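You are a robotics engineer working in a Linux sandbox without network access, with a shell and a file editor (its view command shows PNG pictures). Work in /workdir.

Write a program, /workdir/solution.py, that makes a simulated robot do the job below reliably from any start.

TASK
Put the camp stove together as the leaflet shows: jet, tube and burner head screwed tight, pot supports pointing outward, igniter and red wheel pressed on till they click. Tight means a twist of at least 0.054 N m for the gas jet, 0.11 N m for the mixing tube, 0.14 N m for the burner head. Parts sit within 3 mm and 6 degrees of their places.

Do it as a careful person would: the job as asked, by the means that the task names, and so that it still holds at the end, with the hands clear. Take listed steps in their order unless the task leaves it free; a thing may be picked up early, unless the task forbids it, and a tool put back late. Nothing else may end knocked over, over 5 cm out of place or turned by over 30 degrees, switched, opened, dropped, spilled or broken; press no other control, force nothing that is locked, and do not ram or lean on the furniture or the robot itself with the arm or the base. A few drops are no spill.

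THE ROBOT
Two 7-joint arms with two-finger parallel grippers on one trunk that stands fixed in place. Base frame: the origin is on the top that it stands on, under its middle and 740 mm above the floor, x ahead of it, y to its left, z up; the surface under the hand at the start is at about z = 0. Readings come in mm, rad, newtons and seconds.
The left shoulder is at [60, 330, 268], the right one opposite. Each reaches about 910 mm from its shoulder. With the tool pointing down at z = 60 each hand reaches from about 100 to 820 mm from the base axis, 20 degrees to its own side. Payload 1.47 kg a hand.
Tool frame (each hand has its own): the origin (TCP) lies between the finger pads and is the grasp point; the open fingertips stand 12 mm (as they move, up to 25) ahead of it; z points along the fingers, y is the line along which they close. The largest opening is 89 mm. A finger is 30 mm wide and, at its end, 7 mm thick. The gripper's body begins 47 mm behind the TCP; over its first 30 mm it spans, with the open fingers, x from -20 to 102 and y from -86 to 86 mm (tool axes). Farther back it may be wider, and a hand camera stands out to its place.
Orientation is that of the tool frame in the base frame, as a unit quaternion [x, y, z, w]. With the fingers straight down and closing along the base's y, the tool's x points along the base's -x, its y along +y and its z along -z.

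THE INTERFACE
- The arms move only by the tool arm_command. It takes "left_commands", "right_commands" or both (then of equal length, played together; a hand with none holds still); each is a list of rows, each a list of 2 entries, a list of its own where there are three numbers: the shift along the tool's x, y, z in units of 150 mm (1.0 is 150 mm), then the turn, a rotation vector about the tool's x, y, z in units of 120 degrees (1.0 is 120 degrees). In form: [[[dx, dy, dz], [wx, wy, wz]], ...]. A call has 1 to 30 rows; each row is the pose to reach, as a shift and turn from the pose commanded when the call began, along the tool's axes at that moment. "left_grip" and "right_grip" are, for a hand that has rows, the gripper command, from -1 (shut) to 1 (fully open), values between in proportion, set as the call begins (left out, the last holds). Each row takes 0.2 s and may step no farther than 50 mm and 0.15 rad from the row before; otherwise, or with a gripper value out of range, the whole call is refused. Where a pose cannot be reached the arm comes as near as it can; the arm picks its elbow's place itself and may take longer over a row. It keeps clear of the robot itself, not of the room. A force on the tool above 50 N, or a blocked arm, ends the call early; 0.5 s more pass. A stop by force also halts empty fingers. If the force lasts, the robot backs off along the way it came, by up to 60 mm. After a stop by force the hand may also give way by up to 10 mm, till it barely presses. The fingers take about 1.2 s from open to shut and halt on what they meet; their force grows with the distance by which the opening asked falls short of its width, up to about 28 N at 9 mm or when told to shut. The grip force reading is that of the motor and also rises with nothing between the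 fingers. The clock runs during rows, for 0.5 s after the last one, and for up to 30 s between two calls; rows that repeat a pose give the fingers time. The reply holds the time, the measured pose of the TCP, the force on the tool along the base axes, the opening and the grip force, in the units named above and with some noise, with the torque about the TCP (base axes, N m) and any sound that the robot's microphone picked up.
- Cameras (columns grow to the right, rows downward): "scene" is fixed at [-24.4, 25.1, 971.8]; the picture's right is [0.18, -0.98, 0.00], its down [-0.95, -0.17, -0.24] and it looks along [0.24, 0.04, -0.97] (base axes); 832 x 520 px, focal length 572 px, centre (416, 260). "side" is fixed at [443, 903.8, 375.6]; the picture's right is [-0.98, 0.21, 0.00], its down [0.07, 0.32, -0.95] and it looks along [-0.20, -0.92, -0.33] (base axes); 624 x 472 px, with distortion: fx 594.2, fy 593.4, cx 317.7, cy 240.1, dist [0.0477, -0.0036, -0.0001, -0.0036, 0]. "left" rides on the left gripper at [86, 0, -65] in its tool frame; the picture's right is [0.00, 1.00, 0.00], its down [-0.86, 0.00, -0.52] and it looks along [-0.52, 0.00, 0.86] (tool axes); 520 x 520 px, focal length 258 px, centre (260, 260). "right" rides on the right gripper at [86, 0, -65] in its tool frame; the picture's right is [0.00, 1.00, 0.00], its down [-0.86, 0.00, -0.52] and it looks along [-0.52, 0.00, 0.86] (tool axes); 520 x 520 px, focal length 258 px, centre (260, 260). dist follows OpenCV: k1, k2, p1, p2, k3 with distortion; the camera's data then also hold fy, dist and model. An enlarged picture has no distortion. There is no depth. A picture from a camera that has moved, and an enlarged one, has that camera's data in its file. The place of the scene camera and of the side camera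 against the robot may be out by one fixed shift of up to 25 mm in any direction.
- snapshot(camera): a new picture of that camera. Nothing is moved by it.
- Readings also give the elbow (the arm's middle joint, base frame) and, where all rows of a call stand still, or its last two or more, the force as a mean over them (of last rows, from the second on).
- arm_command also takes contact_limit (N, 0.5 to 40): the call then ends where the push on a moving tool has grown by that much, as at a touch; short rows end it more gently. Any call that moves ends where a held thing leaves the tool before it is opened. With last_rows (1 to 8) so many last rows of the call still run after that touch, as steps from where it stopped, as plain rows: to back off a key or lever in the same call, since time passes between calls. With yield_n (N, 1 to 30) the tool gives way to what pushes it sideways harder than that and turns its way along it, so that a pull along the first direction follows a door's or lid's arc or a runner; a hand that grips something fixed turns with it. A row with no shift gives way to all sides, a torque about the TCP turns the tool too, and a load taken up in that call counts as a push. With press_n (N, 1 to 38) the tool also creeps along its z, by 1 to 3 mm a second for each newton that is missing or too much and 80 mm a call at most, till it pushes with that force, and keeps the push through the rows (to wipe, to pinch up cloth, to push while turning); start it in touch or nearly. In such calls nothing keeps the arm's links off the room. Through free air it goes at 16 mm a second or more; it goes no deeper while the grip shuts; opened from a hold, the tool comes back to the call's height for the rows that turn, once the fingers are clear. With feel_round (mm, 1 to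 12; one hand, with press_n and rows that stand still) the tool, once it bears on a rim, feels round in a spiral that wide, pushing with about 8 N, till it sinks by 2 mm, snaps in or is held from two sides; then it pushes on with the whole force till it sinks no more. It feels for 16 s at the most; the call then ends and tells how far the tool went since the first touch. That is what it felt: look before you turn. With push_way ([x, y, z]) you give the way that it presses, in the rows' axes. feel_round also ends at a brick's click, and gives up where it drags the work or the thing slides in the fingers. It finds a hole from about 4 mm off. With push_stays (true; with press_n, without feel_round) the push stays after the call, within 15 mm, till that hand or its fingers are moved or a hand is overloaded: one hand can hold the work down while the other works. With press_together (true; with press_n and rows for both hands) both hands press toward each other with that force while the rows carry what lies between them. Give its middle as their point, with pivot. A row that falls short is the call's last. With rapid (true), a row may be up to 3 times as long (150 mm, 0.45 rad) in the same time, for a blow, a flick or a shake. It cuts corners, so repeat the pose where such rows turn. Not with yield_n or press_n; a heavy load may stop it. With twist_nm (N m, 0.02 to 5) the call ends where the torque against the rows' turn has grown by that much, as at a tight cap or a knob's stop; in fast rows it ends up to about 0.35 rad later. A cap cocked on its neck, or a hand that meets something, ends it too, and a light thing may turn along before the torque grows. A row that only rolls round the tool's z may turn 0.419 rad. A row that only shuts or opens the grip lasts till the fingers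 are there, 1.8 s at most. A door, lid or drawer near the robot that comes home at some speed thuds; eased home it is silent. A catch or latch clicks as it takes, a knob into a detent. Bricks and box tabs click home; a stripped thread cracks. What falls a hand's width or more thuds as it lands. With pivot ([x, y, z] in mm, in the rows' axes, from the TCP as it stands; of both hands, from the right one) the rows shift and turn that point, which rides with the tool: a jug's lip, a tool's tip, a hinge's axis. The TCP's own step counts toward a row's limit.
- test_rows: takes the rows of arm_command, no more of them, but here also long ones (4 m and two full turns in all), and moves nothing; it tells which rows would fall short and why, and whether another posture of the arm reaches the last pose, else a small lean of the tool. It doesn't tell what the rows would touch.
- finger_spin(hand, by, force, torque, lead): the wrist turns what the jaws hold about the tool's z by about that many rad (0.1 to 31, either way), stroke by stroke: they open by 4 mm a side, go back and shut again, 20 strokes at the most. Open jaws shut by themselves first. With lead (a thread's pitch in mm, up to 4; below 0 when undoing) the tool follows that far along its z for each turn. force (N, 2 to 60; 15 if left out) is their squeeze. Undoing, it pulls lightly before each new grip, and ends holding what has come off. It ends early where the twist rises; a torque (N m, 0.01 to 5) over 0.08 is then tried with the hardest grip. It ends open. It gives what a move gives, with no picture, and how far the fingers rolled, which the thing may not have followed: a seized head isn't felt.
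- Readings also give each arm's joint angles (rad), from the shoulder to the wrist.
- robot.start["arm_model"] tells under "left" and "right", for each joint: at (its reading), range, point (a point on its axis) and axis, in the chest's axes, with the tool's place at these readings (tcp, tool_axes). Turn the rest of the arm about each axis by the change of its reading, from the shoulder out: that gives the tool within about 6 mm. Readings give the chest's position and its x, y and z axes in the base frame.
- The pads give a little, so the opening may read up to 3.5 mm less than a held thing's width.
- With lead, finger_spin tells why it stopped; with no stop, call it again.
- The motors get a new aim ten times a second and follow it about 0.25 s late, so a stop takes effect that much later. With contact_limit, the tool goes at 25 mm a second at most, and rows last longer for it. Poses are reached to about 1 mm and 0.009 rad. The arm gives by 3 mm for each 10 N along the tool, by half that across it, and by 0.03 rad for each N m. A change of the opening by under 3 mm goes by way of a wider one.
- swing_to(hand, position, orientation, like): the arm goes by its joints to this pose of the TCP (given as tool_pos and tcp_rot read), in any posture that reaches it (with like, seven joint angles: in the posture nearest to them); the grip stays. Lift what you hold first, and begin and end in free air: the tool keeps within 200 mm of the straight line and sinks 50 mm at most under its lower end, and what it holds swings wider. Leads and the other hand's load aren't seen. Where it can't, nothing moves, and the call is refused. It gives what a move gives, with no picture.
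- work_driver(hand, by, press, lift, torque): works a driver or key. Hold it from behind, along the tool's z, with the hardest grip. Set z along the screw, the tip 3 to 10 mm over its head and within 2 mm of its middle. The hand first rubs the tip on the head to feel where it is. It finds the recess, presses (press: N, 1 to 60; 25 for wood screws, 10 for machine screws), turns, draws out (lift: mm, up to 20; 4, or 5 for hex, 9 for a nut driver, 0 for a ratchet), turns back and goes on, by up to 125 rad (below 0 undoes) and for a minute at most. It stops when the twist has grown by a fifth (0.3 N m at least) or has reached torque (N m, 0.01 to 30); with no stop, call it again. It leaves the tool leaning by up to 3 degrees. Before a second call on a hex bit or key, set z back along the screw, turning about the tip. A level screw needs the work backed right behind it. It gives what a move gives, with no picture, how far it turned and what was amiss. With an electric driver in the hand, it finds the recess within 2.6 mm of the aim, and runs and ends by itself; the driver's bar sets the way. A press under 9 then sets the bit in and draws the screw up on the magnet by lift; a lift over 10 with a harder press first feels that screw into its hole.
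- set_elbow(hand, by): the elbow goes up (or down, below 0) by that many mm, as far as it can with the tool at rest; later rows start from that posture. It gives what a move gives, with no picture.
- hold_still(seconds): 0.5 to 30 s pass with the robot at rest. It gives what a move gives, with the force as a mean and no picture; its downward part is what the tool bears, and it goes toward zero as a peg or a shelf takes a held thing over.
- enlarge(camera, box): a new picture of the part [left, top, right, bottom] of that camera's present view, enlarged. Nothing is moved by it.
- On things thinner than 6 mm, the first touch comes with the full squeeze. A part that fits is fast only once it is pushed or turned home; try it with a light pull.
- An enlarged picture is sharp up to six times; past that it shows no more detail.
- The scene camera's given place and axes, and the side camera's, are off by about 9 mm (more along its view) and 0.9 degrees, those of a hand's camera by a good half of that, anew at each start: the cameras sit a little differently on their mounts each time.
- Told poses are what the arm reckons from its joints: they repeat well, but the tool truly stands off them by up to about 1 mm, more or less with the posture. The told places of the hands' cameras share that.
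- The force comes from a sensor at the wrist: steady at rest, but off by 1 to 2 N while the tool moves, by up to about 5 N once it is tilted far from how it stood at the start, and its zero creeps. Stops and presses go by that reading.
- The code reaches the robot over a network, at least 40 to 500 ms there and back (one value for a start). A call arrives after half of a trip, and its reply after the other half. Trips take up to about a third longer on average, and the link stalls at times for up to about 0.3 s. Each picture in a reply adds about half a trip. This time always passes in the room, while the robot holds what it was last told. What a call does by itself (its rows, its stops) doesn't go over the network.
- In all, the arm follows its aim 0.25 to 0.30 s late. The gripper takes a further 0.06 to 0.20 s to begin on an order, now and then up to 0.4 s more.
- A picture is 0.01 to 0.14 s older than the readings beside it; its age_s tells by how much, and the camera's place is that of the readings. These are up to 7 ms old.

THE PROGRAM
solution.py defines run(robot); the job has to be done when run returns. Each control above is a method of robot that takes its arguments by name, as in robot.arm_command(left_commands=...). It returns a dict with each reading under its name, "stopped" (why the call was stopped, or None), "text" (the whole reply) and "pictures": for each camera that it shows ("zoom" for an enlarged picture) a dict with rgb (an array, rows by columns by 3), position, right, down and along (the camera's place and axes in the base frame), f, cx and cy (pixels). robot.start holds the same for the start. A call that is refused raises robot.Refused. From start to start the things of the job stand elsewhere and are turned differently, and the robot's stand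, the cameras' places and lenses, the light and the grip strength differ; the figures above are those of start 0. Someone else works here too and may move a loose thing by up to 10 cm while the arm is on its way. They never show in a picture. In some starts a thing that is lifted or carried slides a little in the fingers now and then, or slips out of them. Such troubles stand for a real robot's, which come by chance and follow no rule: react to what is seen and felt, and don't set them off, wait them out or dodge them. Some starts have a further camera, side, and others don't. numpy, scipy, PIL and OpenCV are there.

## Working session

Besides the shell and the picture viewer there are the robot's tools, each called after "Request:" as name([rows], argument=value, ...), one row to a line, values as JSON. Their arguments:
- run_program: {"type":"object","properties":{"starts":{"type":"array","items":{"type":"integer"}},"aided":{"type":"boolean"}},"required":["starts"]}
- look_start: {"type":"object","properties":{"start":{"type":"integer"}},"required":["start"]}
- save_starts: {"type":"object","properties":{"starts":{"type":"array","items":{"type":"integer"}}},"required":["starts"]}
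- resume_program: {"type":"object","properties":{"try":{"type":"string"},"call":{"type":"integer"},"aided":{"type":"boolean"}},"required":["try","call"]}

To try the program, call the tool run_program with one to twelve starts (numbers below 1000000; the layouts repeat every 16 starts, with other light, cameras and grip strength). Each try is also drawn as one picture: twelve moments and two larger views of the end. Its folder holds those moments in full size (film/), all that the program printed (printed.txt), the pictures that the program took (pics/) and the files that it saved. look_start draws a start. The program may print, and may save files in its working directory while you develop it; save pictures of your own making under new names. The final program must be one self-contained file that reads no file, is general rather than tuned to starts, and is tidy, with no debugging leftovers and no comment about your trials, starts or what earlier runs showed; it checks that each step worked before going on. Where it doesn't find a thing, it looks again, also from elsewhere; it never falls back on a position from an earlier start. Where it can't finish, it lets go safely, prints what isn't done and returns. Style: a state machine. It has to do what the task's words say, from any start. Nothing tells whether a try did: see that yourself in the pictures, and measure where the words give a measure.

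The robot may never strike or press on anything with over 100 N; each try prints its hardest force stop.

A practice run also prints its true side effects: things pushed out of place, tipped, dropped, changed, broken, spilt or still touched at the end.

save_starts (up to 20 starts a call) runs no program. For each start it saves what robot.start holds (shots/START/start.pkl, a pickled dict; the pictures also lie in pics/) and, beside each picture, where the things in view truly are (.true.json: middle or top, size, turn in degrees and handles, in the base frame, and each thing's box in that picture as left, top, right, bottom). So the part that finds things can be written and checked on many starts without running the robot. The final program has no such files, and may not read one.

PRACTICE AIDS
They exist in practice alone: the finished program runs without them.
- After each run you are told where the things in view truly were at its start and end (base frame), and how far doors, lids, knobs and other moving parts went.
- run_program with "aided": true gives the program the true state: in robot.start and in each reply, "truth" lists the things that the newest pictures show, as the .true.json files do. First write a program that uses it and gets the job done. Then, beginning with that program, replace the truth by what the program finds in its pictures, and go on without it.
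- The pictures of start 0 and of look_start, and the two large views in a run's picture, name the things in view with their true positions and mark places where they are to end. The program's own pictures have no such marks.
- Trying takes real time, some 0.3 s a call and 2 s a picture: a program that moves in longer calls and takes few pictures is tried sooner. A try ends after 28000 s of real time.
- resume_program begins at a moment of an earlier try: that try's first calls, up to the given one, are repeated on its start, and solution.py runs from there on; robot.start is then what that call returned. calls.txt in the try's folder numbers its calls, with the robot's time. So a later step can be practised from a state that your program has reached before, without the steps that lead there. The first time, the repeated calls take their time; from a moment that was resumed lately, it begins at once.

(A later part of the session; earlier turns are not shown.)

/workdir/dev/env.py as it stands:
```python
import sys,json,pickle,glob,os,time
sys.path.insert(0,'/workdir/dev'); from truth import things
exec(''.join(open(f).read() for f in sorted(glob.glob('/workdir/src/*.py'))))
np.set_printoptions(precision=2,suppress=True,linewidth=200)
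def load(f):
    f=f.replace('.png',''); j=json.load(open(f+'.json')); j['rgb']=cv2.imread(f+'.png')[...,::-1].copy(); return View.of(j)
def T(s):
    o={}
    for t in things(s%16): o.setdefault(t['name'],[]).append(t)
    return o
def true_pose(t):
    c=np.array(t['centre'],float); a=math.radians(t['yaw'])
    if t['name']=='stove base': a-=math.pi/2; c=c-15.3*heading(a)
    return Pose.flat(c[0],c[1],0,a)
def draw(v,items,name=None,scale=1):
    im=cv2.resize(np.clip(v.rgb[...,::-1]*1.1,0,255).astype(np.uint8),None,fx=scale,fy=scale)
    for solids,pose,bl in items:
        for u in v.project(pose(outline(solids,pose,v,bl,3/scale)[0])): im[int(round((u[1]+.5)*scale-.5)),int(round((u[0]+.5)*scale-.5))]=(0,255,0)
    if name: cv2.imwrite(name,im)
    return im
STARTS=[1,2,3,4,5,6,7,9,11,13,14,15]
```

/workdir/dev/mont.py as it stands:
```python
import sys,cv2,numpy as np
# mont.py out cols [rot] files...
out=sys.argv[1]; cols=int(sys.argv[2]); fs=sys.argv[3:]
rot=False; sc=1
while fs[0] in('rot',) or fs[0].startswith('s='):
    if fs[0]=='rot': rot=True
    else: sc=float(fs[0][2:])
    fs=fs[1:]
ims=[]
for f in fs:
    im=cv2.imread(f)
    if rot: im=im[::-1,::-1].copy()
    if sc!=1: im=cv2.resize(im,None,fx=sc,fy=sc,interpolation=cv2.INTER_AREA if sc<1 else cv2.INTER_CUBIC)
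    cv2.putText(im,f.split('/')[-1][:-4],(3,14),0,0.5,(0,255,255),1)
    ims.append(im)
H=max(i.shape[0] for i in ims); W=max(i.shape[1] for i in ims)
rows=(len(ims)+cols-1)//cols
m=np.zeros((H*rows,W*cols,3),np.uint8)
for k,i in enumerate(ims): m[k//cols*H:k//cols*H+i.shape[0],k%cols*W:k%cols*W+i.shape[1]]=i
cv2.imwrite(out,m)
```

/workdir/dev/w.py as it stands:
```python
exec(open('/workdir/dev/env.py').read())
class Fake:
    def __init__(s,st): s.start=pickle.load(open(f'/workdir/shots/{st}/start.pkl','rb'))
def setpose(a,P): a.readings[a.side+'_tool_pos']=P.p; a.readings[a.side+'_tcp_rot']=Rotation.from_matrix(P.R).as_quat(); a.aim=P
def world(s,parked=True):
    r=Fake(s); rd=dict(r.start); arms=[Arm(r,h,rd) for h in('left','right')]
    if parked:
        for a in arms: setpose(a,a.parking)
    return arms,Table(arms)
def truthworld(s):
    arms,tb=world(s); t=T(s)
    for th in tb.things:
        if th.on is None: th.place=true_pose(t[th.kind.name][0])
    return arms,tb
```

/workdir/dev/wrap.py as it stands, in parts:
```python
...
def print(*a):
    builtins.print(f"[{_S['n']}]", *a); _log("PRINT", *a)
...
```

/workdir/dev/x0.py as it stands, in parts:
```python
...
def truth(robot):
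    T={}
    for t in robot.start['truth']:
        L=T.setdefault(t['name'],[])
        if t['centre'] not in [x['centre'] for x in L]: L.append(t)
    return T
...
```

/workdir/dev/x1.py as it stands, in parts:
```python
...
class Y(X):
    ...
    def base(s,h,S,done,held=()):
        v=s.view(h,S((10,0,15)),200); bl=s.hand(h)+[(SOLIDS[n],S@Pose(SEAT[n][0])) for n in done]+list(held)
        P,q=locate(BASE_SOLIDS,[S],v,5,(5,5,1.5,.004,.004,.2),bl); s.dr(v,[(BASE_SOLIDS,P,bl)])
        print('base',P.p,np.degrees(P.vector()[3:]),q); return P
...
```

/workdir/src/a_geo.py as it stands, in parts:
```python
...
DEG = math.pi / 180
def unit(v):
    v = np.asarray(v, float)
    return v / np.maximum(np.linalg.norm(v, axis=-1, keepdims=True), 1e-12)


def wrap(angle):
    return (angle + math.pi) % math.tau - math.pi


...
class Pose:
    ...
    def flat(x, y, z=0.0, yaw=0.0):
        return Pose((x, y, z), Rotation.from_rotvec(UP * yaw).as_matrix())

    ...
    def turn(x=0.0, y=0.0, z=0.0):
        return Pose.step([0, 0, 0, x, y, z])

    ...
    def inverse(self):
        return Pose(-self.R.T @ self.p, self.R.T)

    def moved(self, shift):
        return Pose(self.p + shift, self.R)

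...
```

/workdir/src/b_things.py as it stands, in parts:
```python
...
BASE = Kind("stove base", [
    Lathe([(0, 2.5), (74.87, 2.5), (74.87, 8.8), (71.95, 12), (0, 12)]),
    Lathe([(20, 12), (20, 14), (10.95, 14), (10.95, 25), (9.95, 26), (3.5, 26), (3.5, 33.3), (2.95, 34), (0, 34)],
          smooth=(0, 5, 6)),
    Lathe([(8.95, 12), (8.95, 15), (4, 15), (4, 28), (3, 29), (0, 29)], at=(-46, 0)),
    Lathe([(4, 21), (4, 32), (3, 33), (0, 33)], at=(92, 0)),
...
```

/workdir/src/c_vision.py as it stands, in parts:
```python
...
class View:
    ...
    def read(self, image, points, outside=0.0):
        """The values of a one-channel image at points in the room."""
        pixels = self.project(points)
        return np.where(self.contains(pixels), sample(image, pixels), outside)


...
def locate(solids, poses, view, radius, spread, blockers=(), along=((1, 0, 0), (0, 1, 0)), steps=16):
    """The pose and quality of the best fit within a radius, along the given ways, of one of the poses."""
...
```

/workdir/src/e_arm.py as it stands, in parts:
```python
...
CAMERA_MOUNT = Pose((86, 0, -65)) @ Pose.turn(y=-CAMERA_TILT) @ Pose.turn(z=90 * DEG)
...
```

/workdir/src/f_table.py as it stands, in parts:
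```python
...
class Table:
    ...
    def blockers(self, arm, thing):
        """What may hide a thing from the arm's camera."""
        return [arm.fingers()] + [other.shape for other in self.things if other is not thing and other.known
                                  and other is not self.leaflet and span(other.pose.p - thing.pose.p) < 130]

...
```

Request:
run_program(starts=[3,8,11,12], aided=true)

```text
start 3: the program ran to its end; ended at 415 s after 315 calls; force stops 0; side effects: none; picture: runs/022_start3/film.png
truly, at the start (base frame, mm): stove base middle [272.0, 40.0, 17.0], turned -88.0 degrees; air collar middle [330.0, 370.0, 9.0], turned 167.0 degrees; wind guard middle [21.0, 175.0, 7.0], turned 58.0 degrees; pot support middle [71.0, -146.0, 56.0], turned -105.0 degrees; pot support middle [117.0, -159.0, 56.0], turned -105.0 degrees; pot support middle [164.0, -171.0, 56.0], turned -105.0 degrees; pot support middle [210.0, -183.0, 56.0], turned -105.0 degrees; gas jet middle [214.0, 269.0, 8.0], turned 154.0 degrees; mixing tube middle [252.0, 350.0, 29.0], turned -128.0 degrees; burner head middle [235.0, 207.0, 16.0], turned 94.0 degrees; igniter middle [141.0, 129.0, 31.0], turned 3.0 degrees; valve wheel middle [177.0, -277.0, 9.0], turned -66.0 degrees; leaflet middle [549.0, 96.0, 133.0], turned -87.0 degrees; peg block middle [290.0, -88.0, 11.0], turned -90.0 degrees; slotted rest middle [141.0, -164.0, 14.0], turned -105.0 degrees
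truly, at the end (base frame, mm): stove base middle [272.0, 40.0, 17.0], turned -88.0 degrees; air collar middle [289.0, 49.0, 28.0], turned 154.0 degrees; wind guard middle [171.0, 92.0, 7.0], turned 81.0 degrees; pot support middle [95.0, -168.0, 12.0], turned -161.0 degrees; pot support middle [119.0, -160.0, 56.0], turned -105.0 degrees; pot support middle [182.0, -174.0, 12.0], turned -161.0 degrees; pot support middle [264.0, -162.0, 2.0], turned -130.0 degrees; gas jet middle [281.0, 79.0, 19.0], turned -138.0 degrees; mixing tube middle [273.0, 207.0, 15.0], turned -173.0 degrees; burner head middle [235.0, 207.0, 16.0], turned 94.0 degrees; igniter middle [237.0, 60.0, 21.0], turned -137.0 degrees; valve wheel middle [60.0, -43.0, 15.0], turned -25.0 degrees
[51] gas jet [281.  79.  19.] tilt 90 yaw -138.0 travelled 6 from base 39
[80] mixing tube [272. 208.  15.] tilt 90 yaw -173.0 travelled 143 from base 168
[106] air collar [289.  49.  28.] tilt 23 yaw 154.0 travelled 20 from base 8
[133] wind guard [171.  92.   7.] tilt 0 yaw 81.0 travelled 24 from base 128
[150] blocked the fingers met something on the way to the burner head
[170] igniter [237.  60.  21.] tilt 90 yaw -137.0 travelled 22 from base 54
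[197] pot support [  95. -167.   12.] tilt 90 yaw -161.0 travelled 35 from base 283
[255] pot support [ 182. -173.   12.] tilt 90 yaw -161.0 travelled 30 from base 238
[280] pot support [ 263. -162.    2.] tilt 90 yaw -130.0 travelled 81 from base 204
[307] valve wheel [ 60. -43.  15.] tilt 90 yaw -25.0 travelled 194 from base 243

start 8: the program ran to its end; ended at 2153 s after 1501 calls; force stops 0; side effects: none; picture: runs/022_start8/film.png
truly, at the start (base frame, mm): stove base middle [308.0, 76.0, 17.0], turned -107.0 degrees; air collar middle [417.0, 269.0, 9.0], turned -57.0 degrees; wind guard middle [287.0, 406.0, 7.0], turned -92.0 degrees; pot support middle [143.0, -201.0, 56.0], turned -80.0 degrees; pot support middle [191.0, -193.0, 56.0], turned -80.0 degrees; pot support middle [238.0, -185.0, 56.0], turned -80.0 degrees; pot support middle [285.0, -176.0, 56.0], turned -80.0 degrees; gas jet middle [249.0, -53.0, 8.0], turned -162.0 degrees; mixing tube middle [125.0, 234.0, 29.0], turned 33.0 degrees; burner head middle [323.0, 220.0, 16.0], turned -146.0 degrees; igniter middle [443.0, -86.0, 31.0], turned -2.0 degrees; valve wheel middle [406.0, -182.0, 9.0], turned 57.0 degrees; leaflet middle [599.0, 131.0, 133.0], turned -88.0 degrees; peg block middle [340.0, -88.0, 11.0], turned -90.0 degrees; slotted rest middle [214.0, -187.0, 14.0], turned -80.0 degrees
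truly, at the end (base frame, mm): stove base middle [308.0, 76.0, 17.0], turned -107.0 degrees; air collar middle [322.0, 69.0, 23.0], turned -45.0 degrees; wind guard middle [240.0, 187.0, 7.0], turned -23.0 degrees; pot support middle [173.0, -211.0, 12.0], turned -150.0 degrees; pot support middle [193.0, -193.0, 56.0], turned -80.0 degrees; pot support middle [262.0, -194.0, 12.0], turned -4.0 degrees; pot support middle [302.0, -93.0, 8.0], turned -143.0 degrees; gas jet middle [263.0, -29.0, 8.0], turned -176.0 degrees; mixing tube middle [262.0, 129.0, 22.0], turned -8.0 degrees; burner head middle [323.0, 253.0, 19.0], turned 79.0 degrees; igniter middle [341.0, -11.0, 9.0], turned -66.0 degrees; valve wheel middle [303.0, -47.0, 16.0], turned -108.0 degrees
[1204] gas jet [263. -29.   8.] tilt 0 yaw -176.0 travelled 9 from base 116
[1250] mixing tube [262. 129.  22.] tilt 72 yaw -8.0 travelled 52 from base 83
[1278] air collar [322.  69.  23.] tilt 0 yaw -45.0 travelled 28 from base 2
[1305] wind guard [240. 187.   7.] tilt 180 yaw -23.0 travelled 72 from base 142
[1332] burner head [323. 253.  19.] tilt 67 yaw 79.0 travelled 152 from base 181
[1358] igniter [342. -12.   9.] tilt 90 yaw -65.0 travelled 65 from base 86
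[1385] pot support [ 173. -211.   12.] tilt 90 yaw -150.0 travelled 38 from base 321
[1442] pot support [ 262. -194.   12.] tilt 90 yaw -4.0 travelled 33 from base 273
[1467] pot support [302. -93.   8.] tilt 81 yaw -143.0 travelled 55 from base 167
[1493] valve wheel [303. -47.  16.] tilt 111 yaw -108.0 travelled 72 from base 121

start 11: the program did not end by itself; ended at 22706 s after 16611 calls; force stops 0; side effects: none; picture: runs/022_start11/film.png
truly, at the start (base frame, mm): stove base middle [247.0, 104.0, 17.0], turned -84.0 degrees; air collar middle [356.0, 280.0, 9.0], turned 101.0 degrees; wind guard middle [417.0, 389.0, 7.0], turned -80.0 degrees; pot support middle [196.0, -122.0, 56.0], turned -95.0 degrees; pot support middle [244.0, -127.0, 56.0], turned -95.0 degrees; pot support middle [291.0, -131.0, 56.0], turned -95.0 degrees; pot support middle [339.0, -136.0, 56.0], turned -95.0 degrees; gas jet middle [182.0, 277.0, 8.0], turned 161.0 degrees; mixing tube middle [195.0, 406.0, 29.0], turned -144.0 degrees; burner head middle [241.0, 265.0, 16.0], turned -160.0 degrees; igniter middle [431.0, -10.0, 31.0], turned 174.0 degrees; valve wheel middle [416.0, -264.0, 9.0], turned -57.0 degrees; peg block middle [340.0, -38.0, 11.0], turned -90.0 degrees; leaflet middle [604.0, -20.0, 133.0], turned -85.0 degrees; slotted rest middle [268.0, -128.0, 14.0], turned -95.0 degrees
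truly, at the end (base frame, mm): stove base middle [247.0, 104.0, 17.0], turned -84.0 degrees; air collar middle [356.0, 280.0, 9.0], turned 101.0 degrees; wind guard middle [417.0, 389.0, 7.0], turned -80.0 degrees; pot support middle [196.0, -122.0, 56.0], turned -95.0 degrees; pot support middle [244.0, -127.0, 56.0], turned -95.0 degrees; pot support middle [291.0, -131.0, 56.0], turned -95.0 degrees; pot support middle [339.0, -136.0, 56.0], turned -95.0 degrees; gas jet middle [182.0, 277.0, 8.0], turned 161.0 degrees; mixing tube middle [195.0, 406.0, 29.0], turned -144.0 degrees; burner head middle [241.0, 265.0, 16.0], turned -160.0 degrees; igniter middle [431.0, -10.0, 31.0], turned 174.0 degrees; valve wheel middle [416.0, -264.0, 9.0], turned -57.0 degrees; peg block middle [340.0, -38.0, 11.0], turned -90.0 degrees; slotted rest middle [268.0, -128.0, 14.0], turned -95.0 degrees; leaflet middle [604.0, -20.0, 133.0], turned -85.0 degrees

start 12: the program ran to its end; ended at 546 s after 325 calls; force stops 0; side effects: none; picture: runs/022_start12/film.png
truly, at the start (base frame, mm): stove base middle [266.0, 71.0, 17.0], turned 102.0 degrees; air collar middle [171.0, 294.0, 9.0], turned 93.0 degrees; wind guard middle [213.0, 224.0, 7.0], turned -171.0 degrees; pot support middle [317.0, -192.0, 56.0], turned -111.0 degrees; pot support middle [362.0, -209.0, 56.0], turned -111.0 degrees; pot support middle [407.0, -226.0, 56.0], turned -111.0 degrees; pot support middle [452.0, -243.0, 56.0], turned -111.0 degrees; gas jet middle [411.0, 67.0, 8.0], turned -59.0 degrees; mixing tube middle [491.0, 72.0, 29.0], turned 37.0 degrees; burner head middle [344.0, 259.0, 16.0], turned -88.0 degrees; igniter middle [132.0, -99.0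, 31.0], turned 94.0 degrees; valve wheel middle [403.0, -99.0, 9.0], turned -47.0 degrees; slotted rest middle [385.0, -216.0, 14.0], turned -111.0 degrees; peg block middle [340.0, -88.0, 11.0], turned -90.0 degrees; leaflet middle [645.0, 98.0, 133.0], turned -84.0 degrees
truly, at the end (base frame, mm): stove base middle [266.0, 71.0, 17.0], turned 102.0 degrees; air collar middle [197.0, 396.0, 20.0], turned 171.0 degrees; wind guard middle [229.0, 156.0, 13.0], turned -171.0 degrees; pot support middle [261.0, -148.0, 2.0], turned -96.0 degrees; pot support middle [293.0, -134.0, 4.0], turned -113.0 degrees; pot support middle [377.0, -236.0, 12.0], turned -28.0 degrees; pot support middle [309.0, -87.0, 12.0], turned -141.0 degrees; gas jet middle [444.0, -54.0, 8.0], turned -177.0 degrees; mixing tube middle [409.0, 71.0, 29.0], turned 30.0 degrees; burner head middle [390.0, 180.0, 16.0], turned -143.0 degrees; igniter middle [145.0, -80.0, 31.0], turned 99.0 degrees; valve wheel middle [354.0, -39.0, 15.0], turned 75.0 degrees
[57] gas jet [444. -54.   8.] tilt 137 yaw -177.0 travelled 147 from base 228
[83] mixing tube [409.  71.  29.] tilt 0 yaw 30.0 travelled 1 from base 157
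[109] air collar [197. 396.  20.] tilt 90 yaw 171.0 travelled 106 from base 333
[128] wind guard [229. 156.  13.] tilt 18 yaw -171.0 travelled 1 from base 91
[155] burner head [390. 180.  16.] tilt 180 yaw -143.0 travelled 76 from base 178
[183] igniter [145. -80.  31.] tilt 0 yaw 99.0 travelled 15 from base 182
[211] pot support [309. -87.  12.] tilt 90 yaw -142.0 travelled 39 from base 165
[237] pot support [ 377. -235.   12.] tilt 90 yaw -28.0 travelled 33 from base 328
[265] pot support [ 261. -148.    2.] tilt 90 yaw -96.0 travelled 52 from base 216
[291] pot support [ 293. -134.    4.] tilt 91 yaw -113.0 travelled 101 from base 206
[317] valve wheel [354. -39.  15.] tilt 90 yaw 75.0 travelled 4 from base 148
```

```bash
cd /workdir && head -60 runs/022_start11/log.txt | grep -v '(cpu' | cut -c1-200; echo; grep -c CALIBRATE runs/022_start8/log.txt; grep "fit stove" runs/022_start8/log.txt | head -8 | cut -c1-200; du -sh runs/022*; df -h /workdir | tail -1
```

```text
== SURVEY  effort=0
  1 t=3 l swing  p=[297.7 361.3 479.7] yaw=-82 tilt=0.0 F=[ 0.1  0.1 -0.2] Tz=0.000 w=88.7 j7=-91 j3=1  
  2 t=4 r swing  p=[ 294.4 -280.   480.3] yaw=102 tilt=0.3 F=[ 0.1 -0.2 -0.1] Tz=0.000 w=88.7 j7=-90 j3=0  
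   [3] seen: stove base [274.7 116.2] ERR=[12.6 10.3  1.2]; slotted rest [ 281.3 -113.6]; peg block [353.3 -25.3]; burner head [251.9 273.7] ERR=[10.9  8.7 -0.5]; wind guard [426.3 399.3] ERR=[ 9.3 10
== CALIBRATE  effort=0
  4 t=12 l swing  p=[274.4 116.2 199.8] yaw=65 tilt=0.1 F=[0.3 0.2 0.3] Tz=0.000 w=88.7 j7=109 j3=2  
  5 t=13 l arm_c comma=1 p=[274.6 116.2 199.9] yaw=65 tilt=0.1 F=[ 0.2  0.2 -0.1] Tz=0.000 w=88.7 j7=109 j3=2  
  7 t=15 l arm_c comma=2 p=[275.  116.  139.7] yaw=65 tilt=0.3 F=[-0.2  0.8  0. ] Tz=0.010 w=88.7 j7=109 j3=3  
  8 t=16 l arm_c comma=1 p=[274.4 116.3 139.7] yaw=65 tilt=0.2 F=[ 0.1  0.1 -0.1] Tz=0.000 w=88.7 j7=109 j3=3  
   [9] fit stove base q=0.86 p=[264.  100.7   2. ] yaw=-173.9 tilt=0.5 moved=[ 4.5 11.  23.3] ERR=[ 1.8 -4.8  3.2]
  10 t=19 l arm_c comma=5 p=[274.4 116.2 140.3] yaw=-45 tilt=0.2 F=[-0.2  0.   0. ] Tz=0.000 w=88.7 j7=8 j3=-17  
  11 t=20 l arm_c comma=1 p=[274.5 116.2 140.3] yaw=-45 tilt=0.2 F=[0.2 0.2 0. ] Tz=0.000 w=88.7 j7=8 j3=-16  
   [12] fit stove base q=0.88 p=[257.  105.5   2.1] yaw=-173.9 tilt=0.6 moved=[ 0.3  1.2 24.3] ERR=[-5.  -0.1  3.5]
  13 t=22 l arm_c comma=5 p=[274.2 116.2 140. ] yaw=-155 tilt=0.2 F=[-0.1  0.  -0.8] Tz=0.000 w=88.7 j7=-90 j3=-39  
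  14 t=23 l arm_c comma=1 p=[274.5 116.4 139.7] yaw=-155 tilt=0.0 F=[0.4 0.1 0.2] Tz=0.000 w=88.7 j7=-90 j3=-39  
   [15] fit stove base q=0.85 p=[264.  110.7   1.9] yaw=-173.9 tilt=0.5 moved=[-7.8  9.  24.6] ERR=[1.8 4.9 3.1]
== NEXT  effort=0
== CALIBRATE  effort=0
  16 t=25 l arm_c comma=1 p=[274.6 116.3 179.5] yaw=-155 tilt=0.3 F=[0.1 0.  0. ] Tz=-0.010 w=88.7 j7=-90 j3=-35  
  17 t=28 l swing  p=[298.2 361.5 480.2] yaw=-83 tilt=0.3 F=[ 0.   0.6 -0.1] Tz=-0.010 w=88.7 j7=-91 j3=1  
  18 t=30 r swing  p=[262.1 105.9 200.1] yaw=175 tilt=0.2 F=[0.5 0.  0.5] Tz=-0.010 w=88.7 j7=-109 j3=6  
  19 t=31 r arm_c comma=1 p=[262.3 105.6 200. ] yaw=175 tilt=0.0 F=[0.  0.  0.2] Tz=-0.010 w=88.7 j7=-109 j3=6  
  21 t=32 r arm_c comma=2 p=[262.3 105.9 140.5] yaw=175 tilt=0.0 F=[-0.1  0.   0.5] Tz=-0.010 w=88.7 j7=-109 j3=7  
  22 t=33 r arm_c comma=1 p=[262.2 105.7 139.8] yaw=175 tilt=0.0 F=[0.  0.1 0.2] Tz=-0.010 w=88.7 j7=-109 j3=7  
   [23] fit stove base q=0.88 p=[254.9  97.    5.5] yaw=-173.8 tilt=0.4 moved=[-10.1   0.9  27.8] ERR=[-7.2 -8.6  6.8]
  24 t=36 r arm_c comma=5 p=[262.  105.9 139.6] yaw=65 tilt=0.1 F=[0.2 0.1 0.3] Tz=0.000 w=88.7 j7=1 j3=2  
  25 t=37 r arm_c comma=1 p=[262.1 105.8 139.6] yaw=65 tilt=0.1 F=[0.  0.  0.1] Tz=-0.010 w=88.7 j7=0 j3=2  
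   [26] fit stove base q=0.89 p=[257.1 116.6   5.7] yaw=-173.8 tilt=0.4 moved=[ 5.2 27.9 27.4] ERR=[-5.1 10.8  6.9]
  27 t=40 r arm_c comma=5 p=[262.1 105.6 139.6] yaw=-45 tilt=0.3 F=[0.2 0.1 0. ] Tz=0.000 w=88.7 j7=109 j3=-3  
  28 t=41 r arm_c comma=1 p=[262.2 105.5 139.5] yaw=-45 tilt=0.3 F=[ 0.  -0.1  0.3] Tz=-0.010 w=88.7 j7=109 j3=-3  
   [29] fit stove base q=0.38 p=[266.4 108.8  -4.8] yaw=-175.1 tilt=0.6 moved=[17.3  5.2 17.4] ERR=[ 4.2  3.2 -3.5]
== CALIBRATE  effort=0
  30 t=43 r arm_c comma=1 p=[262.1 105.7 180.1] yaw=-45 tilt=0.3 F=[-0.1  0.4  0.3] Tz=-0.010 w=88.7 j7=110 j3=-3  
  31 t=48 r swing  p=[256.7  98.1 199.7] yaw=175 tilt=0.1 F=[0. 0. 0.] Tz=-0.010 w=88.7 j7=-110 j3=8  
  32 t=49 r arm_c comma=1 p=[256.7  98.2 199.7] yaw=175 tilt=0.1 F=[0.1 0.2 0.1] Tz=-0.020 w=88.7 j7=-110 j3=8  
  34 t=50 r arm_c comma=2 p=[256.2  97.5 140. ] yaw=175 tilt=0.1 F=[ 0.2 -0.1  0.2] Tz=-0.020 w=88.7 j7=-109 j3=9  
  35 t=51 r arm_c comma=1 p=[256.3  97.7 140.1] yaw=175 tilt=0.1 F=[-0.1  0.   0.3] Tz=-0.010 w=88.7 j7=-109 j3=9  
   [36] fit stove base q=0.89 p=[255.3  97.    5.6] yaw=-173.9 tilt=0.3 moved=[-12.3   1.   27.7] ERR=[-6.9 -8.5  6.9]
  37 t=54 r arm_c comma=5 p=[256.4  97.7 139.8] yaw=65 tilt=0.0 F=[-0.3 -0.2  0.1] Tz=-0.010 w=88.7 j7=1 j3=5  
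  38 t=55 r arm_c comma=1 p=[256.4  97.7 139.8] yaw=65 tilt=0.0 F=[-0.1 -0.1  0.1] Tz=-0.010 w=88.7 j7=1 j3=5  
   [39] fit stove base q=0.49 p=[257.3 115.5  11.5] yaw=-173.7 tilt=1.4 moved=[ 2.8 27.2 33.6] ERR=[-4.9 10.3 12.8]
== CALIBRATE  effort=0
  40 t=57 r arm_c comma=1 p=[255.7  97.5 179.7] yaw=65 tilt=0.2 F=[0.1 0.1 0. ] Tz=-0.010 w=88.7 j7=0 j3=5  
  41 t=60 r swing  p=[258.   97.1 199.9] yaw=175 tilt=0.1 F=[-0.1  0.1  0.1] Tz=-0.020 w=88.7 j7=-110 j3=10  
  42 t=61 r arm_c comma=1 p=[258.   97.  199.9] yaw=175 tilt=0.1 F=[-0.1  0.   0.1] Tz=-0.010 w=88.7 j7=-110 j3=10  
  44 t=63 r arm_c comma=2 p=[258.1  96.8 140.2] yaw=175 tilt=0.1 F=[-0.6  0.   0.6] Tz=0.000 w=88.7 j7=-109 j3=10  
  45 t=63 r arm_c comma=1 p=[258.2  96.2 139.7] yaw=175 tilt=0.1 F=[-0.2  0.   0.1] Tz=-0.010 w=88.7 j7=-109 j3=10  
   [46] fit stove base q=0.89 p=[255.3  96.7   5.4] yaw=-173.8 tilt=0.3 moved=[-9.5  0.7 27.6] ERR=[-6.9 -8.9  6.7]
  47 t=66 r arm_c comma=5 p=[258.3  97.  140.2] yaw=65 tilt=0.0 F=[-0.1  0.   0.1] Tz=0.000 w=88.7 j7=1 j3=6  
  48 t=67 r arm_c comma=1 p=[258.1  96.8 139.8] yaw=65 tilt=0.0 F=[-0.3 -0.1  0.2] Tz=-0.010 w=88.7 j7=1 j3=6  
   [49] fit stove base q=0.89 p=[256.9 116.1   5.6] yaw=-173.7 tilt=0.3 moved=[ 5.4 27.8 27.7] ERR=[-5.2 10.3  6.9]
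  50 t=70 r arm_c comma=5 p=[258.3  96.9 139.7] yaw=-45 tilt=0.1 F=[-0.3 -0.1  0.2] Tz=-0.020 w=88.7 j7=110 j3=2  
  51 t=71 r arm_c comma=1 p=[258.2  96.9 139.7] yaw=-45 tilt=0.1 F=[-0.3  0.   0.3] Tz=-0.010 w=88.7 j7=110 j3=2  
   [52] fit stove base q=0.35 p=[274.4  99.7  15.7] yaw=-173.9 tilt=1.0 moved=[25.5 -3.6 37.8] ERR=[11.9 -6.  16.7]

102
   [14] fit stove base q=0.91 p=[322.2  74.2   9. ] yaw=163.4 tilt=0.4 moved=[ 0.1  9.5 31.3] ERR=[-0.5  2.4 10.2]
   [17] fit stove base q=0.92 p=[324.6  71.9   9.2] yaw=163.4 tilt=0.3 moved=[ 4.8 -8.1 31.9] ERR=[ 1.9  0.3 10.4]
   [20] fit stove base q=0.88 p=[321.7  70.5   8.9] yaw=163.4 tilt=0.3 moved=[-12.6  -6.1  30.1] ERR=[-0.8 -1.1 10.2]
   [28] fit stove base q=0.70 p=[329.6  64.2  -3.7] yaw=160.5 tilt=0.5 moved=[-9.3  2.2 18.1] ERR=[ 7.1 -6.5 -2.5]
   [31] fit stove base q=0.49 p=[314.9  68.4  -2.2] yaw=160.1 tilt=2.0 moved=[-10.   12.   19.8] ERR=[-6.9 -2.1 -0.6]
   [38] fit stove base q=0.68 p=[329.4  64.1  -3.7] yaw=160.4 tilt=0.6 moved=[-8.5  1.9 18.4] ERR=[ 6.8 -6.7 -2.6]
   [41] fit stove base q=0.69 p=[312.9  67.2  -3.3] yaw=160.4 tilt=0.4 moved=[-10.7  10.5  18.8] ERR=[-9.4 -3.6 -2. ]
   [44] fit stove base q=0.47 p=[323.2  78.2   0.4] yaw=159.9 tilt=1.8 moved=[-0.2  6.2 22.5] ERR=[0.8 6.9 1.7]
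2.1G	runs/022_start11
46M	runs/022_start12
44M	runs/022_start3
162M	runs/022_start8
/dev/vda        252G  4.8G   77G   6% /
```

```bash
cd /workdir && export OMP_NUM_THREADS=1 OPENBLAS_NUM_THREADS=1 && (cd runs/022_start11 && ls pics | sort -n | tail -n +120 | sed 's/^/pics\//' | xargs rm -f; rm -f ov_*) ; cat > /tmp/t.py <<'E'
exec(open('/workdir/dev/w.py').read())
for s in (8,11):
    arms,tb=truthworld(s); truth=tb.base.pose
    for f in sorted(glob.glob(f'runs/022_start{s}/pics/*_zoom.png'),key=lambda f:int(f.split('/')[-1].split('_')[0]))[:14]:
        v=load(f); arm=arms[0]; setpose(arm,v.camera@CAMERA_MOUNT.inverse())
        if arm.pose.p[2]>150: continue
        t0=time.time(); tb.base.place=truth.moved((8,-8,0))@Pose.turn(z=0.03); bl=tb.blockers(arm,tb.base)
        pose=tb.base.pose; nearer=unit(v.camera.p-pose.p); o=''
        for radius,depths,turns in ((30,range(-24,25,8),(0,)),(10,range(-8,9,4),(-4,0,4))):
            pose,q=locate(BASE.solids,[Pose.flat(*pose.p,pose.yaw+a*DEG).moved(nearer*d) for d in depths for a in turns],v,radius,(20,20,10,.02,.02,.2),bl,steps=22)
            o+=f' | q={q:.2f} {pose.p-truth.p} {wrap(pose.yaw-truth.yaw)/DEG:.1f}'
        print(s,f[-12:],o,'%.1fs'%(time.time()-t0))
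E
timeout 200 python3 /tmp/t.py; python3 - <<'E'
import json,cv2,numpy as np
ims=[]
for s in (3,8,12):
    for r in json.load(open(f'/workdir/runs/022_start{s}/drops.json')):
        if r['truth']['tilt']>10 and len(r['looks'])==2:
            im=cv2.resize(cv2.imread(f"/workdir/runs/022_start{s}/{r['looks'][1]['name']}.png"),(170,170),interpolation=cv2.INTER_AREA)
            cv2.putText(im,f"{s} {r['truth']['name'][-6:]} {r['truth']['tilt']}",(2,12),0,.45,(0,255,255),1); ims.append(im)
while len(ims)%6: ims.append(ims[0]*0)
cv2.imwrite('/tmp/m.png',np.vstack([np.hstack(ims[k:k+6]) for k in range(0,len(ims),6)]))
E
```

```text
8 017_zoom.png  | q=0.91 [0.69 3.42 8.91] 0.5 | q=0.91 [0.69 3.42 8.92] 0.5 1.5s
8 021_zoom.png  | q=0.91 [2.59 0.18 8.83] 0.4 | q=0.91 [2.59 0.18 8.83] 0.4 1.9s
8 024_zoom.png  | q=0.88 [-0.95 -0.81  8.33] 0.4 | q=0.88 [-0.96 -0.81  8.33] 0.4 1.8s
8 034_zoom.png  | q=0.91 [ 6.11 -7.37 -4.23] 0.3 | q=0.91 [ 6.1  -7.37 -4.23] 0.3 1.8s
8 038_zoom.png  | q=0.91 [-9.83 -4.74 -4.13] 0.3 | q=0.91 [-9.83 -4.73 -4.14] 0.3 1.8s
8 046_zoom.png  | q=0.92 [ 5.83 -7.5  -4.4 ] 0.3 | q=0.92 [ 5.83 -7.51 -4.4 ] 0.3 1.9s
8 050_zoom.png  | q=0.91 [-9.81 -4.58 -3.93] 0.3 | q=0.91 [-9.8  -4.58 -3.91] 0.3 1.9s
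8 054_zoom.png  | q=0.89 [-1.76  9.34 -3.79] 0.3 | q=0.89 [-1.76  9.34 -3.79] 0.3 1.8s
8 062_zoom.png  | q=0.90 [ 5.96 -7.4  -4.27] 0.3 | q=0.91 [ 5.96 -7.4  -4.27] 0.3 1.8s
11 010_zoom.png  | q=0.87 [ 1.39 -4.03  1.91] 0.1 | q=0.87 [ 1.39 -4.02  1.92] 0.1 1.9s
11 014_zoom.png  | q=0.87 [-5.74  0.16  1.84] 0.1 | q=0.88 [-5.74  0.16  1.84] 0.1 1.8s
11 017_zoom.png  | q=0.86 [0.85 5.17 1.5 ] 0.1 | q=0.86 [0.85 5.17 1.51] 0.1 1.8s
11 027_zoom.png  | q=0.88 [-7.19 -8.41  4.8 ] 0.2 | q=0.88 [-7.2  -8.41  4.8 ] 0.2 1.8s
11 031_zoom.png  | q=0.89 [-4.27 11.18  4.89] 0.2 | q=0.89 [-4.27 11.18  4.89] 0.2 1.9s
11 034_zoom.png  | q=0.88 [13.06  2.04  4.85] 0.2 | q=0.88 [13.06  2.03  4.85] 0.2 1.9s
11 043_zoom.png  | q=0.89 [-7.14 -8.57  4.75] 0.2 | q=0.89 [-7.16 -8.57  4.77] 0.2 1.9s
11 047_zoom.png  | q=0.88 [-4.5  11.01  5.03] 0.2 | q=0.88 [-4.5  11.01  5.03] 0.2 1.8s
11 055_zoom.png  | q=0.89 [-7.12 -8.49  4.71] 0.2 | q=0.89 [-7.12 -8.49  4.71] 0.2 1.8s
11 059_zoom.png  | q=0.89 [-4.8  10.93  4.99] 0.2 | q=0.89 [-4.79 10.93  4.99] 0.2 1.8s
```

View /tmp/m.png

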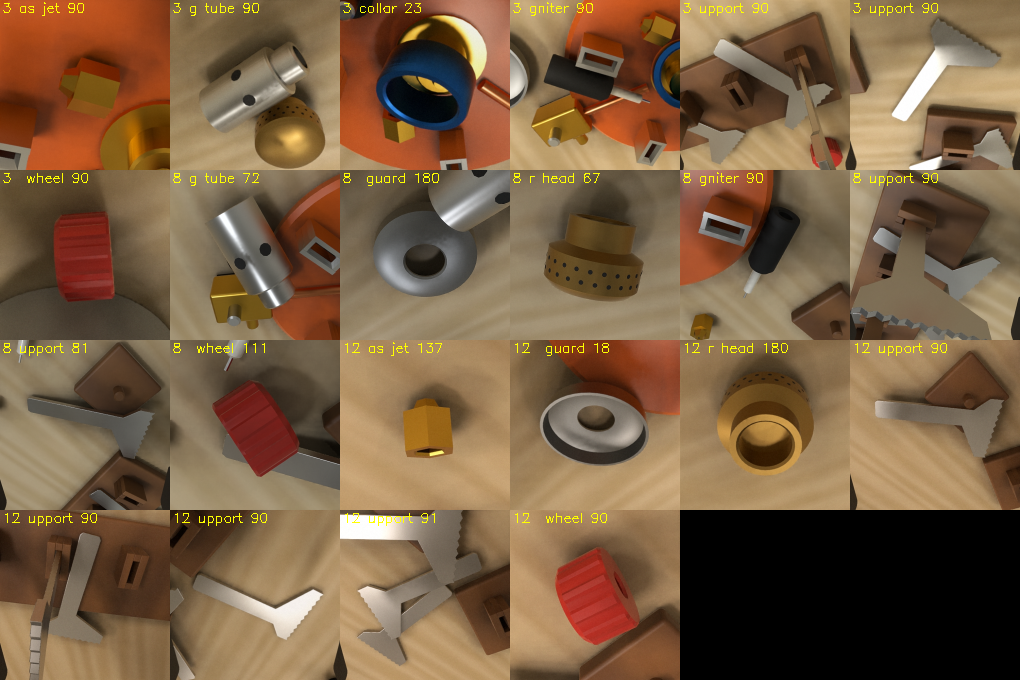

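```bash
cd /workdir && grep -m3 -h "force\|blocked" runs/019_start113/log.txt | cut -c100-300; grep -h "fit pot support" runs/019_start1{00,04,12,15}/log.txt | awk '{print $1,$5,$0}' | sed -e 's/ \+/ /g' | awk '{printf "%s %s | ", $1, $2}' ; echo; grep -h "PRINT valve wheel\|PRINT igniter:" runs/019*/log.txt; grep -h "fit valve wheel" runs/019_start1{00,04,15}/log.txt | tail -12 | cut -c1-150; python3 dev/mont.py /tmp/m.png 3 s=0.65 runs/019_start112/ov_435_support.jpg runs/019_start112/ov_440_support.jpg runs/019_start112/ov_448_support.jpg
```

```text
3=-1 stopped (left hand): the force on the tool passed its limit at 50 N (the readings are from 
are from after the stop); the commanded pose is now the measured one
7=89 j3=-3 stopped in row 3 (left hand): the force on the tool passed its limit at 60 N (the readings 
[340] q=0.89 | [362] q=0.39 | [367] q=0.49 | [372] q=0.52 | [382] q=0.78 | [404] q=0.88 | [415] q=0.80 | [439] q=0.92 | [449] q=0.84 | [471] q=0.94 | [336] q=0.82 | [360] q=0.98 | [370] q=0.79 | [392] q=0.92 | [402] q=0.77 | [426] q=0.98 | [437] q=0.87 | [459] q=0.94 | [375] q=0.88 | [397] q=0.43 | [402] q=0.53 | [413] q=0.76 | [435] q=0.41 | [440] q=0.42 | [448] q=0.46 | [458] q=0.71 | [488] q=0.47 | [493] q=0.47 | [500] q=0.41 | [510] q=0.76 | [542] q=0.43 | [547] q=0.46 | [554] q=0.46 | [319] q=0.96 | [341] q=0.90 | [351] q=0.95 | [373] q=0.95 | [383] q=0.94 | [405] q=0.96 | [416] q=0.92 | [438] q=0.92 | 
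PRINT igniter: -0.0 mm high, 0.5 mm aside, leaning by 0.3 degrees
PRINT valve wheel: 1.6 mm high, 0.3 mm aside, leaning by 0.3 degrees
PRINT igniter: 0.1 mm high, 0.1 mm aside, leaning by 0.1 degrees
PRINT valve wheel: 2.1 mm high, 0.6 mm aside, leaning by 0.5 degrees
PRINT valve wheel: 2.4 mm high, 0.4 mm aside, leaning by 0.2 degrees
PRINT valve wheel: 2.6 mm high, 0.5 mm aside, leaning by 0.2 degrees
PRINT valve wheel: 1.9 mm high, 0.2 mm aside, leaning by 0.3 degrees
PRINT valve wheel: 2.6 mm high, 0.3 mm aside, leaning by 0.2 degrees
PRINT valve wheel: 2.1 mm high, 0.2 mm aside, leaning by 0.3 degrees
PRINT valve wheel: 2.3 mm high, 0.4 mm aside, leaning by 0.2 degrees
PRINT valve wheel: 2.1 mm high, 0.1 mm aside, leaning by 0.1 degrees
PRINT valve wheel: 1.9 mm high, 0.2 mm aside, leaning by 0.5 degrees
PRINT valve wheel: 2.1 mm high, 0.2 mm aside, leaning by 0.2 degrees
PRINT valve wheel: 2.6 mm high, 0.4 mm aside, leaning by 0.3 degrees
PRINT valve wheel: 2.5 mm high, 0.5 mm aside, leaning by 0.3 degrees
PRINT valve wheel: 1.9 mm high, 0.2 mm aside, leaning by 0.5 degrees
PRINT valve wheel: 2.6 mm high, 0.4 mm aside, leaning by 0.3 degrees
PRINT valve wheel: 2.2 mm high, 0.3 mm aside, leaning by 0.1 degrees
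PRINT valve wheel: 2.0 mm high, 0.3 mm aside, leaning by 0.3 degrees
PRINT valve wheel: 1.5 mm high, 0.0 mm aside, leaning by 0.3 degrees
PRINT igniter: -0.9 mm high, 0.0 mm aside, leaning by 0.1 degrees
PRINT igniter: 0.5 mm high, 0.2 mm aside, leaning by 0.1 degrees
PRINT valve wheel: 1.6 mm high, 0.3 mm aside, leaning by 0.2 degrees
   [548] fit valve wheel q=0.67 p=[234.5 101.2  22.9] yaw=162.7 tilt=0.2 moved=[0.  0.2 2.1] ERR=[-0.5  1.2  0.6]
   [553] fit valve wheel q=0.67 p=[234.9 101.3  23.7] yaw=162.8 tilt=0.2 moved=[0.4 0.1 2.6] ERR=[-0.1  1.2  1.4]
   [560] fit valve wheel q=0.61 p=[234.3 101.3  23.2] yaw=162.7 tilt=0.3 moved=[-0.4  0.2  2.5] ERR=[-0.7  1.2  1. ]
   [569] fit valve wheel q=0.56 p=[234.2 101.2  22.7] yaw=162.7 tilt=0.5 moved=[-0.2  0.   1.9] ERR=[-0.8  1.1  0.5]
   [574] fit valve wheel q=0.61 p=[234.  101.4  23.1] yaw=162.6 tilt=0.3 moved=[-0.4  0.1  2.6] ERR=[-1.   1.3  0.9]
   [579] fit valve wheel q=0.65 p=[234.1 100.9  22.9] yaw=162.8 tilt=0.1 moved=[-0.3  0.1  2.2] ERR=[-0.9  0.9  0.7]
   [584] fit valve wheel q=0.66 p=[234.3 100.6  22.9] yaw=162.8 tilt=0.3 moved=[-0.  -0.3  2. ] ERR=[-0.7  0.6  0.6]
   [595] fit valve wheel q=0.69 p=[234.2 100.5  22.4] yaw=162.9 tilt=0.3 moved=[0.  0.  1.5] ERR=[0.2 0.5 0.1]
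   [446] fit valve wheel q=0.59 p=[ 175.6 -276.8    0. ] yaw=0.0 tilt=0.0 moved=[-0.9  0.7  0. ] ERR=[-1.4  0.2 -0.2]
   [452] fit valve wheel q=0.70 p=[ 176.8 -276.9   30.5] yaw=-0.0 tilt=0.2 moved=[1.8 0.1 0.5] ERR=[-0.2  0.1  0.3]
   [457] fit valve wheel q=0.72 p=[195.6  41.1 121.6] yaw=164.7 tilt=0.1 moved=[-0.2 -0.3 -0. ] ERR=[-0.4  0.1  0.4]
   [483] fit valve wheel q=0.70 p=[196.   40.2  22.6] yaw=179.6 tilt=0.1 moved=[-0.2 -0.2  1.6] ERR=[0.  0.2 0.3]
```

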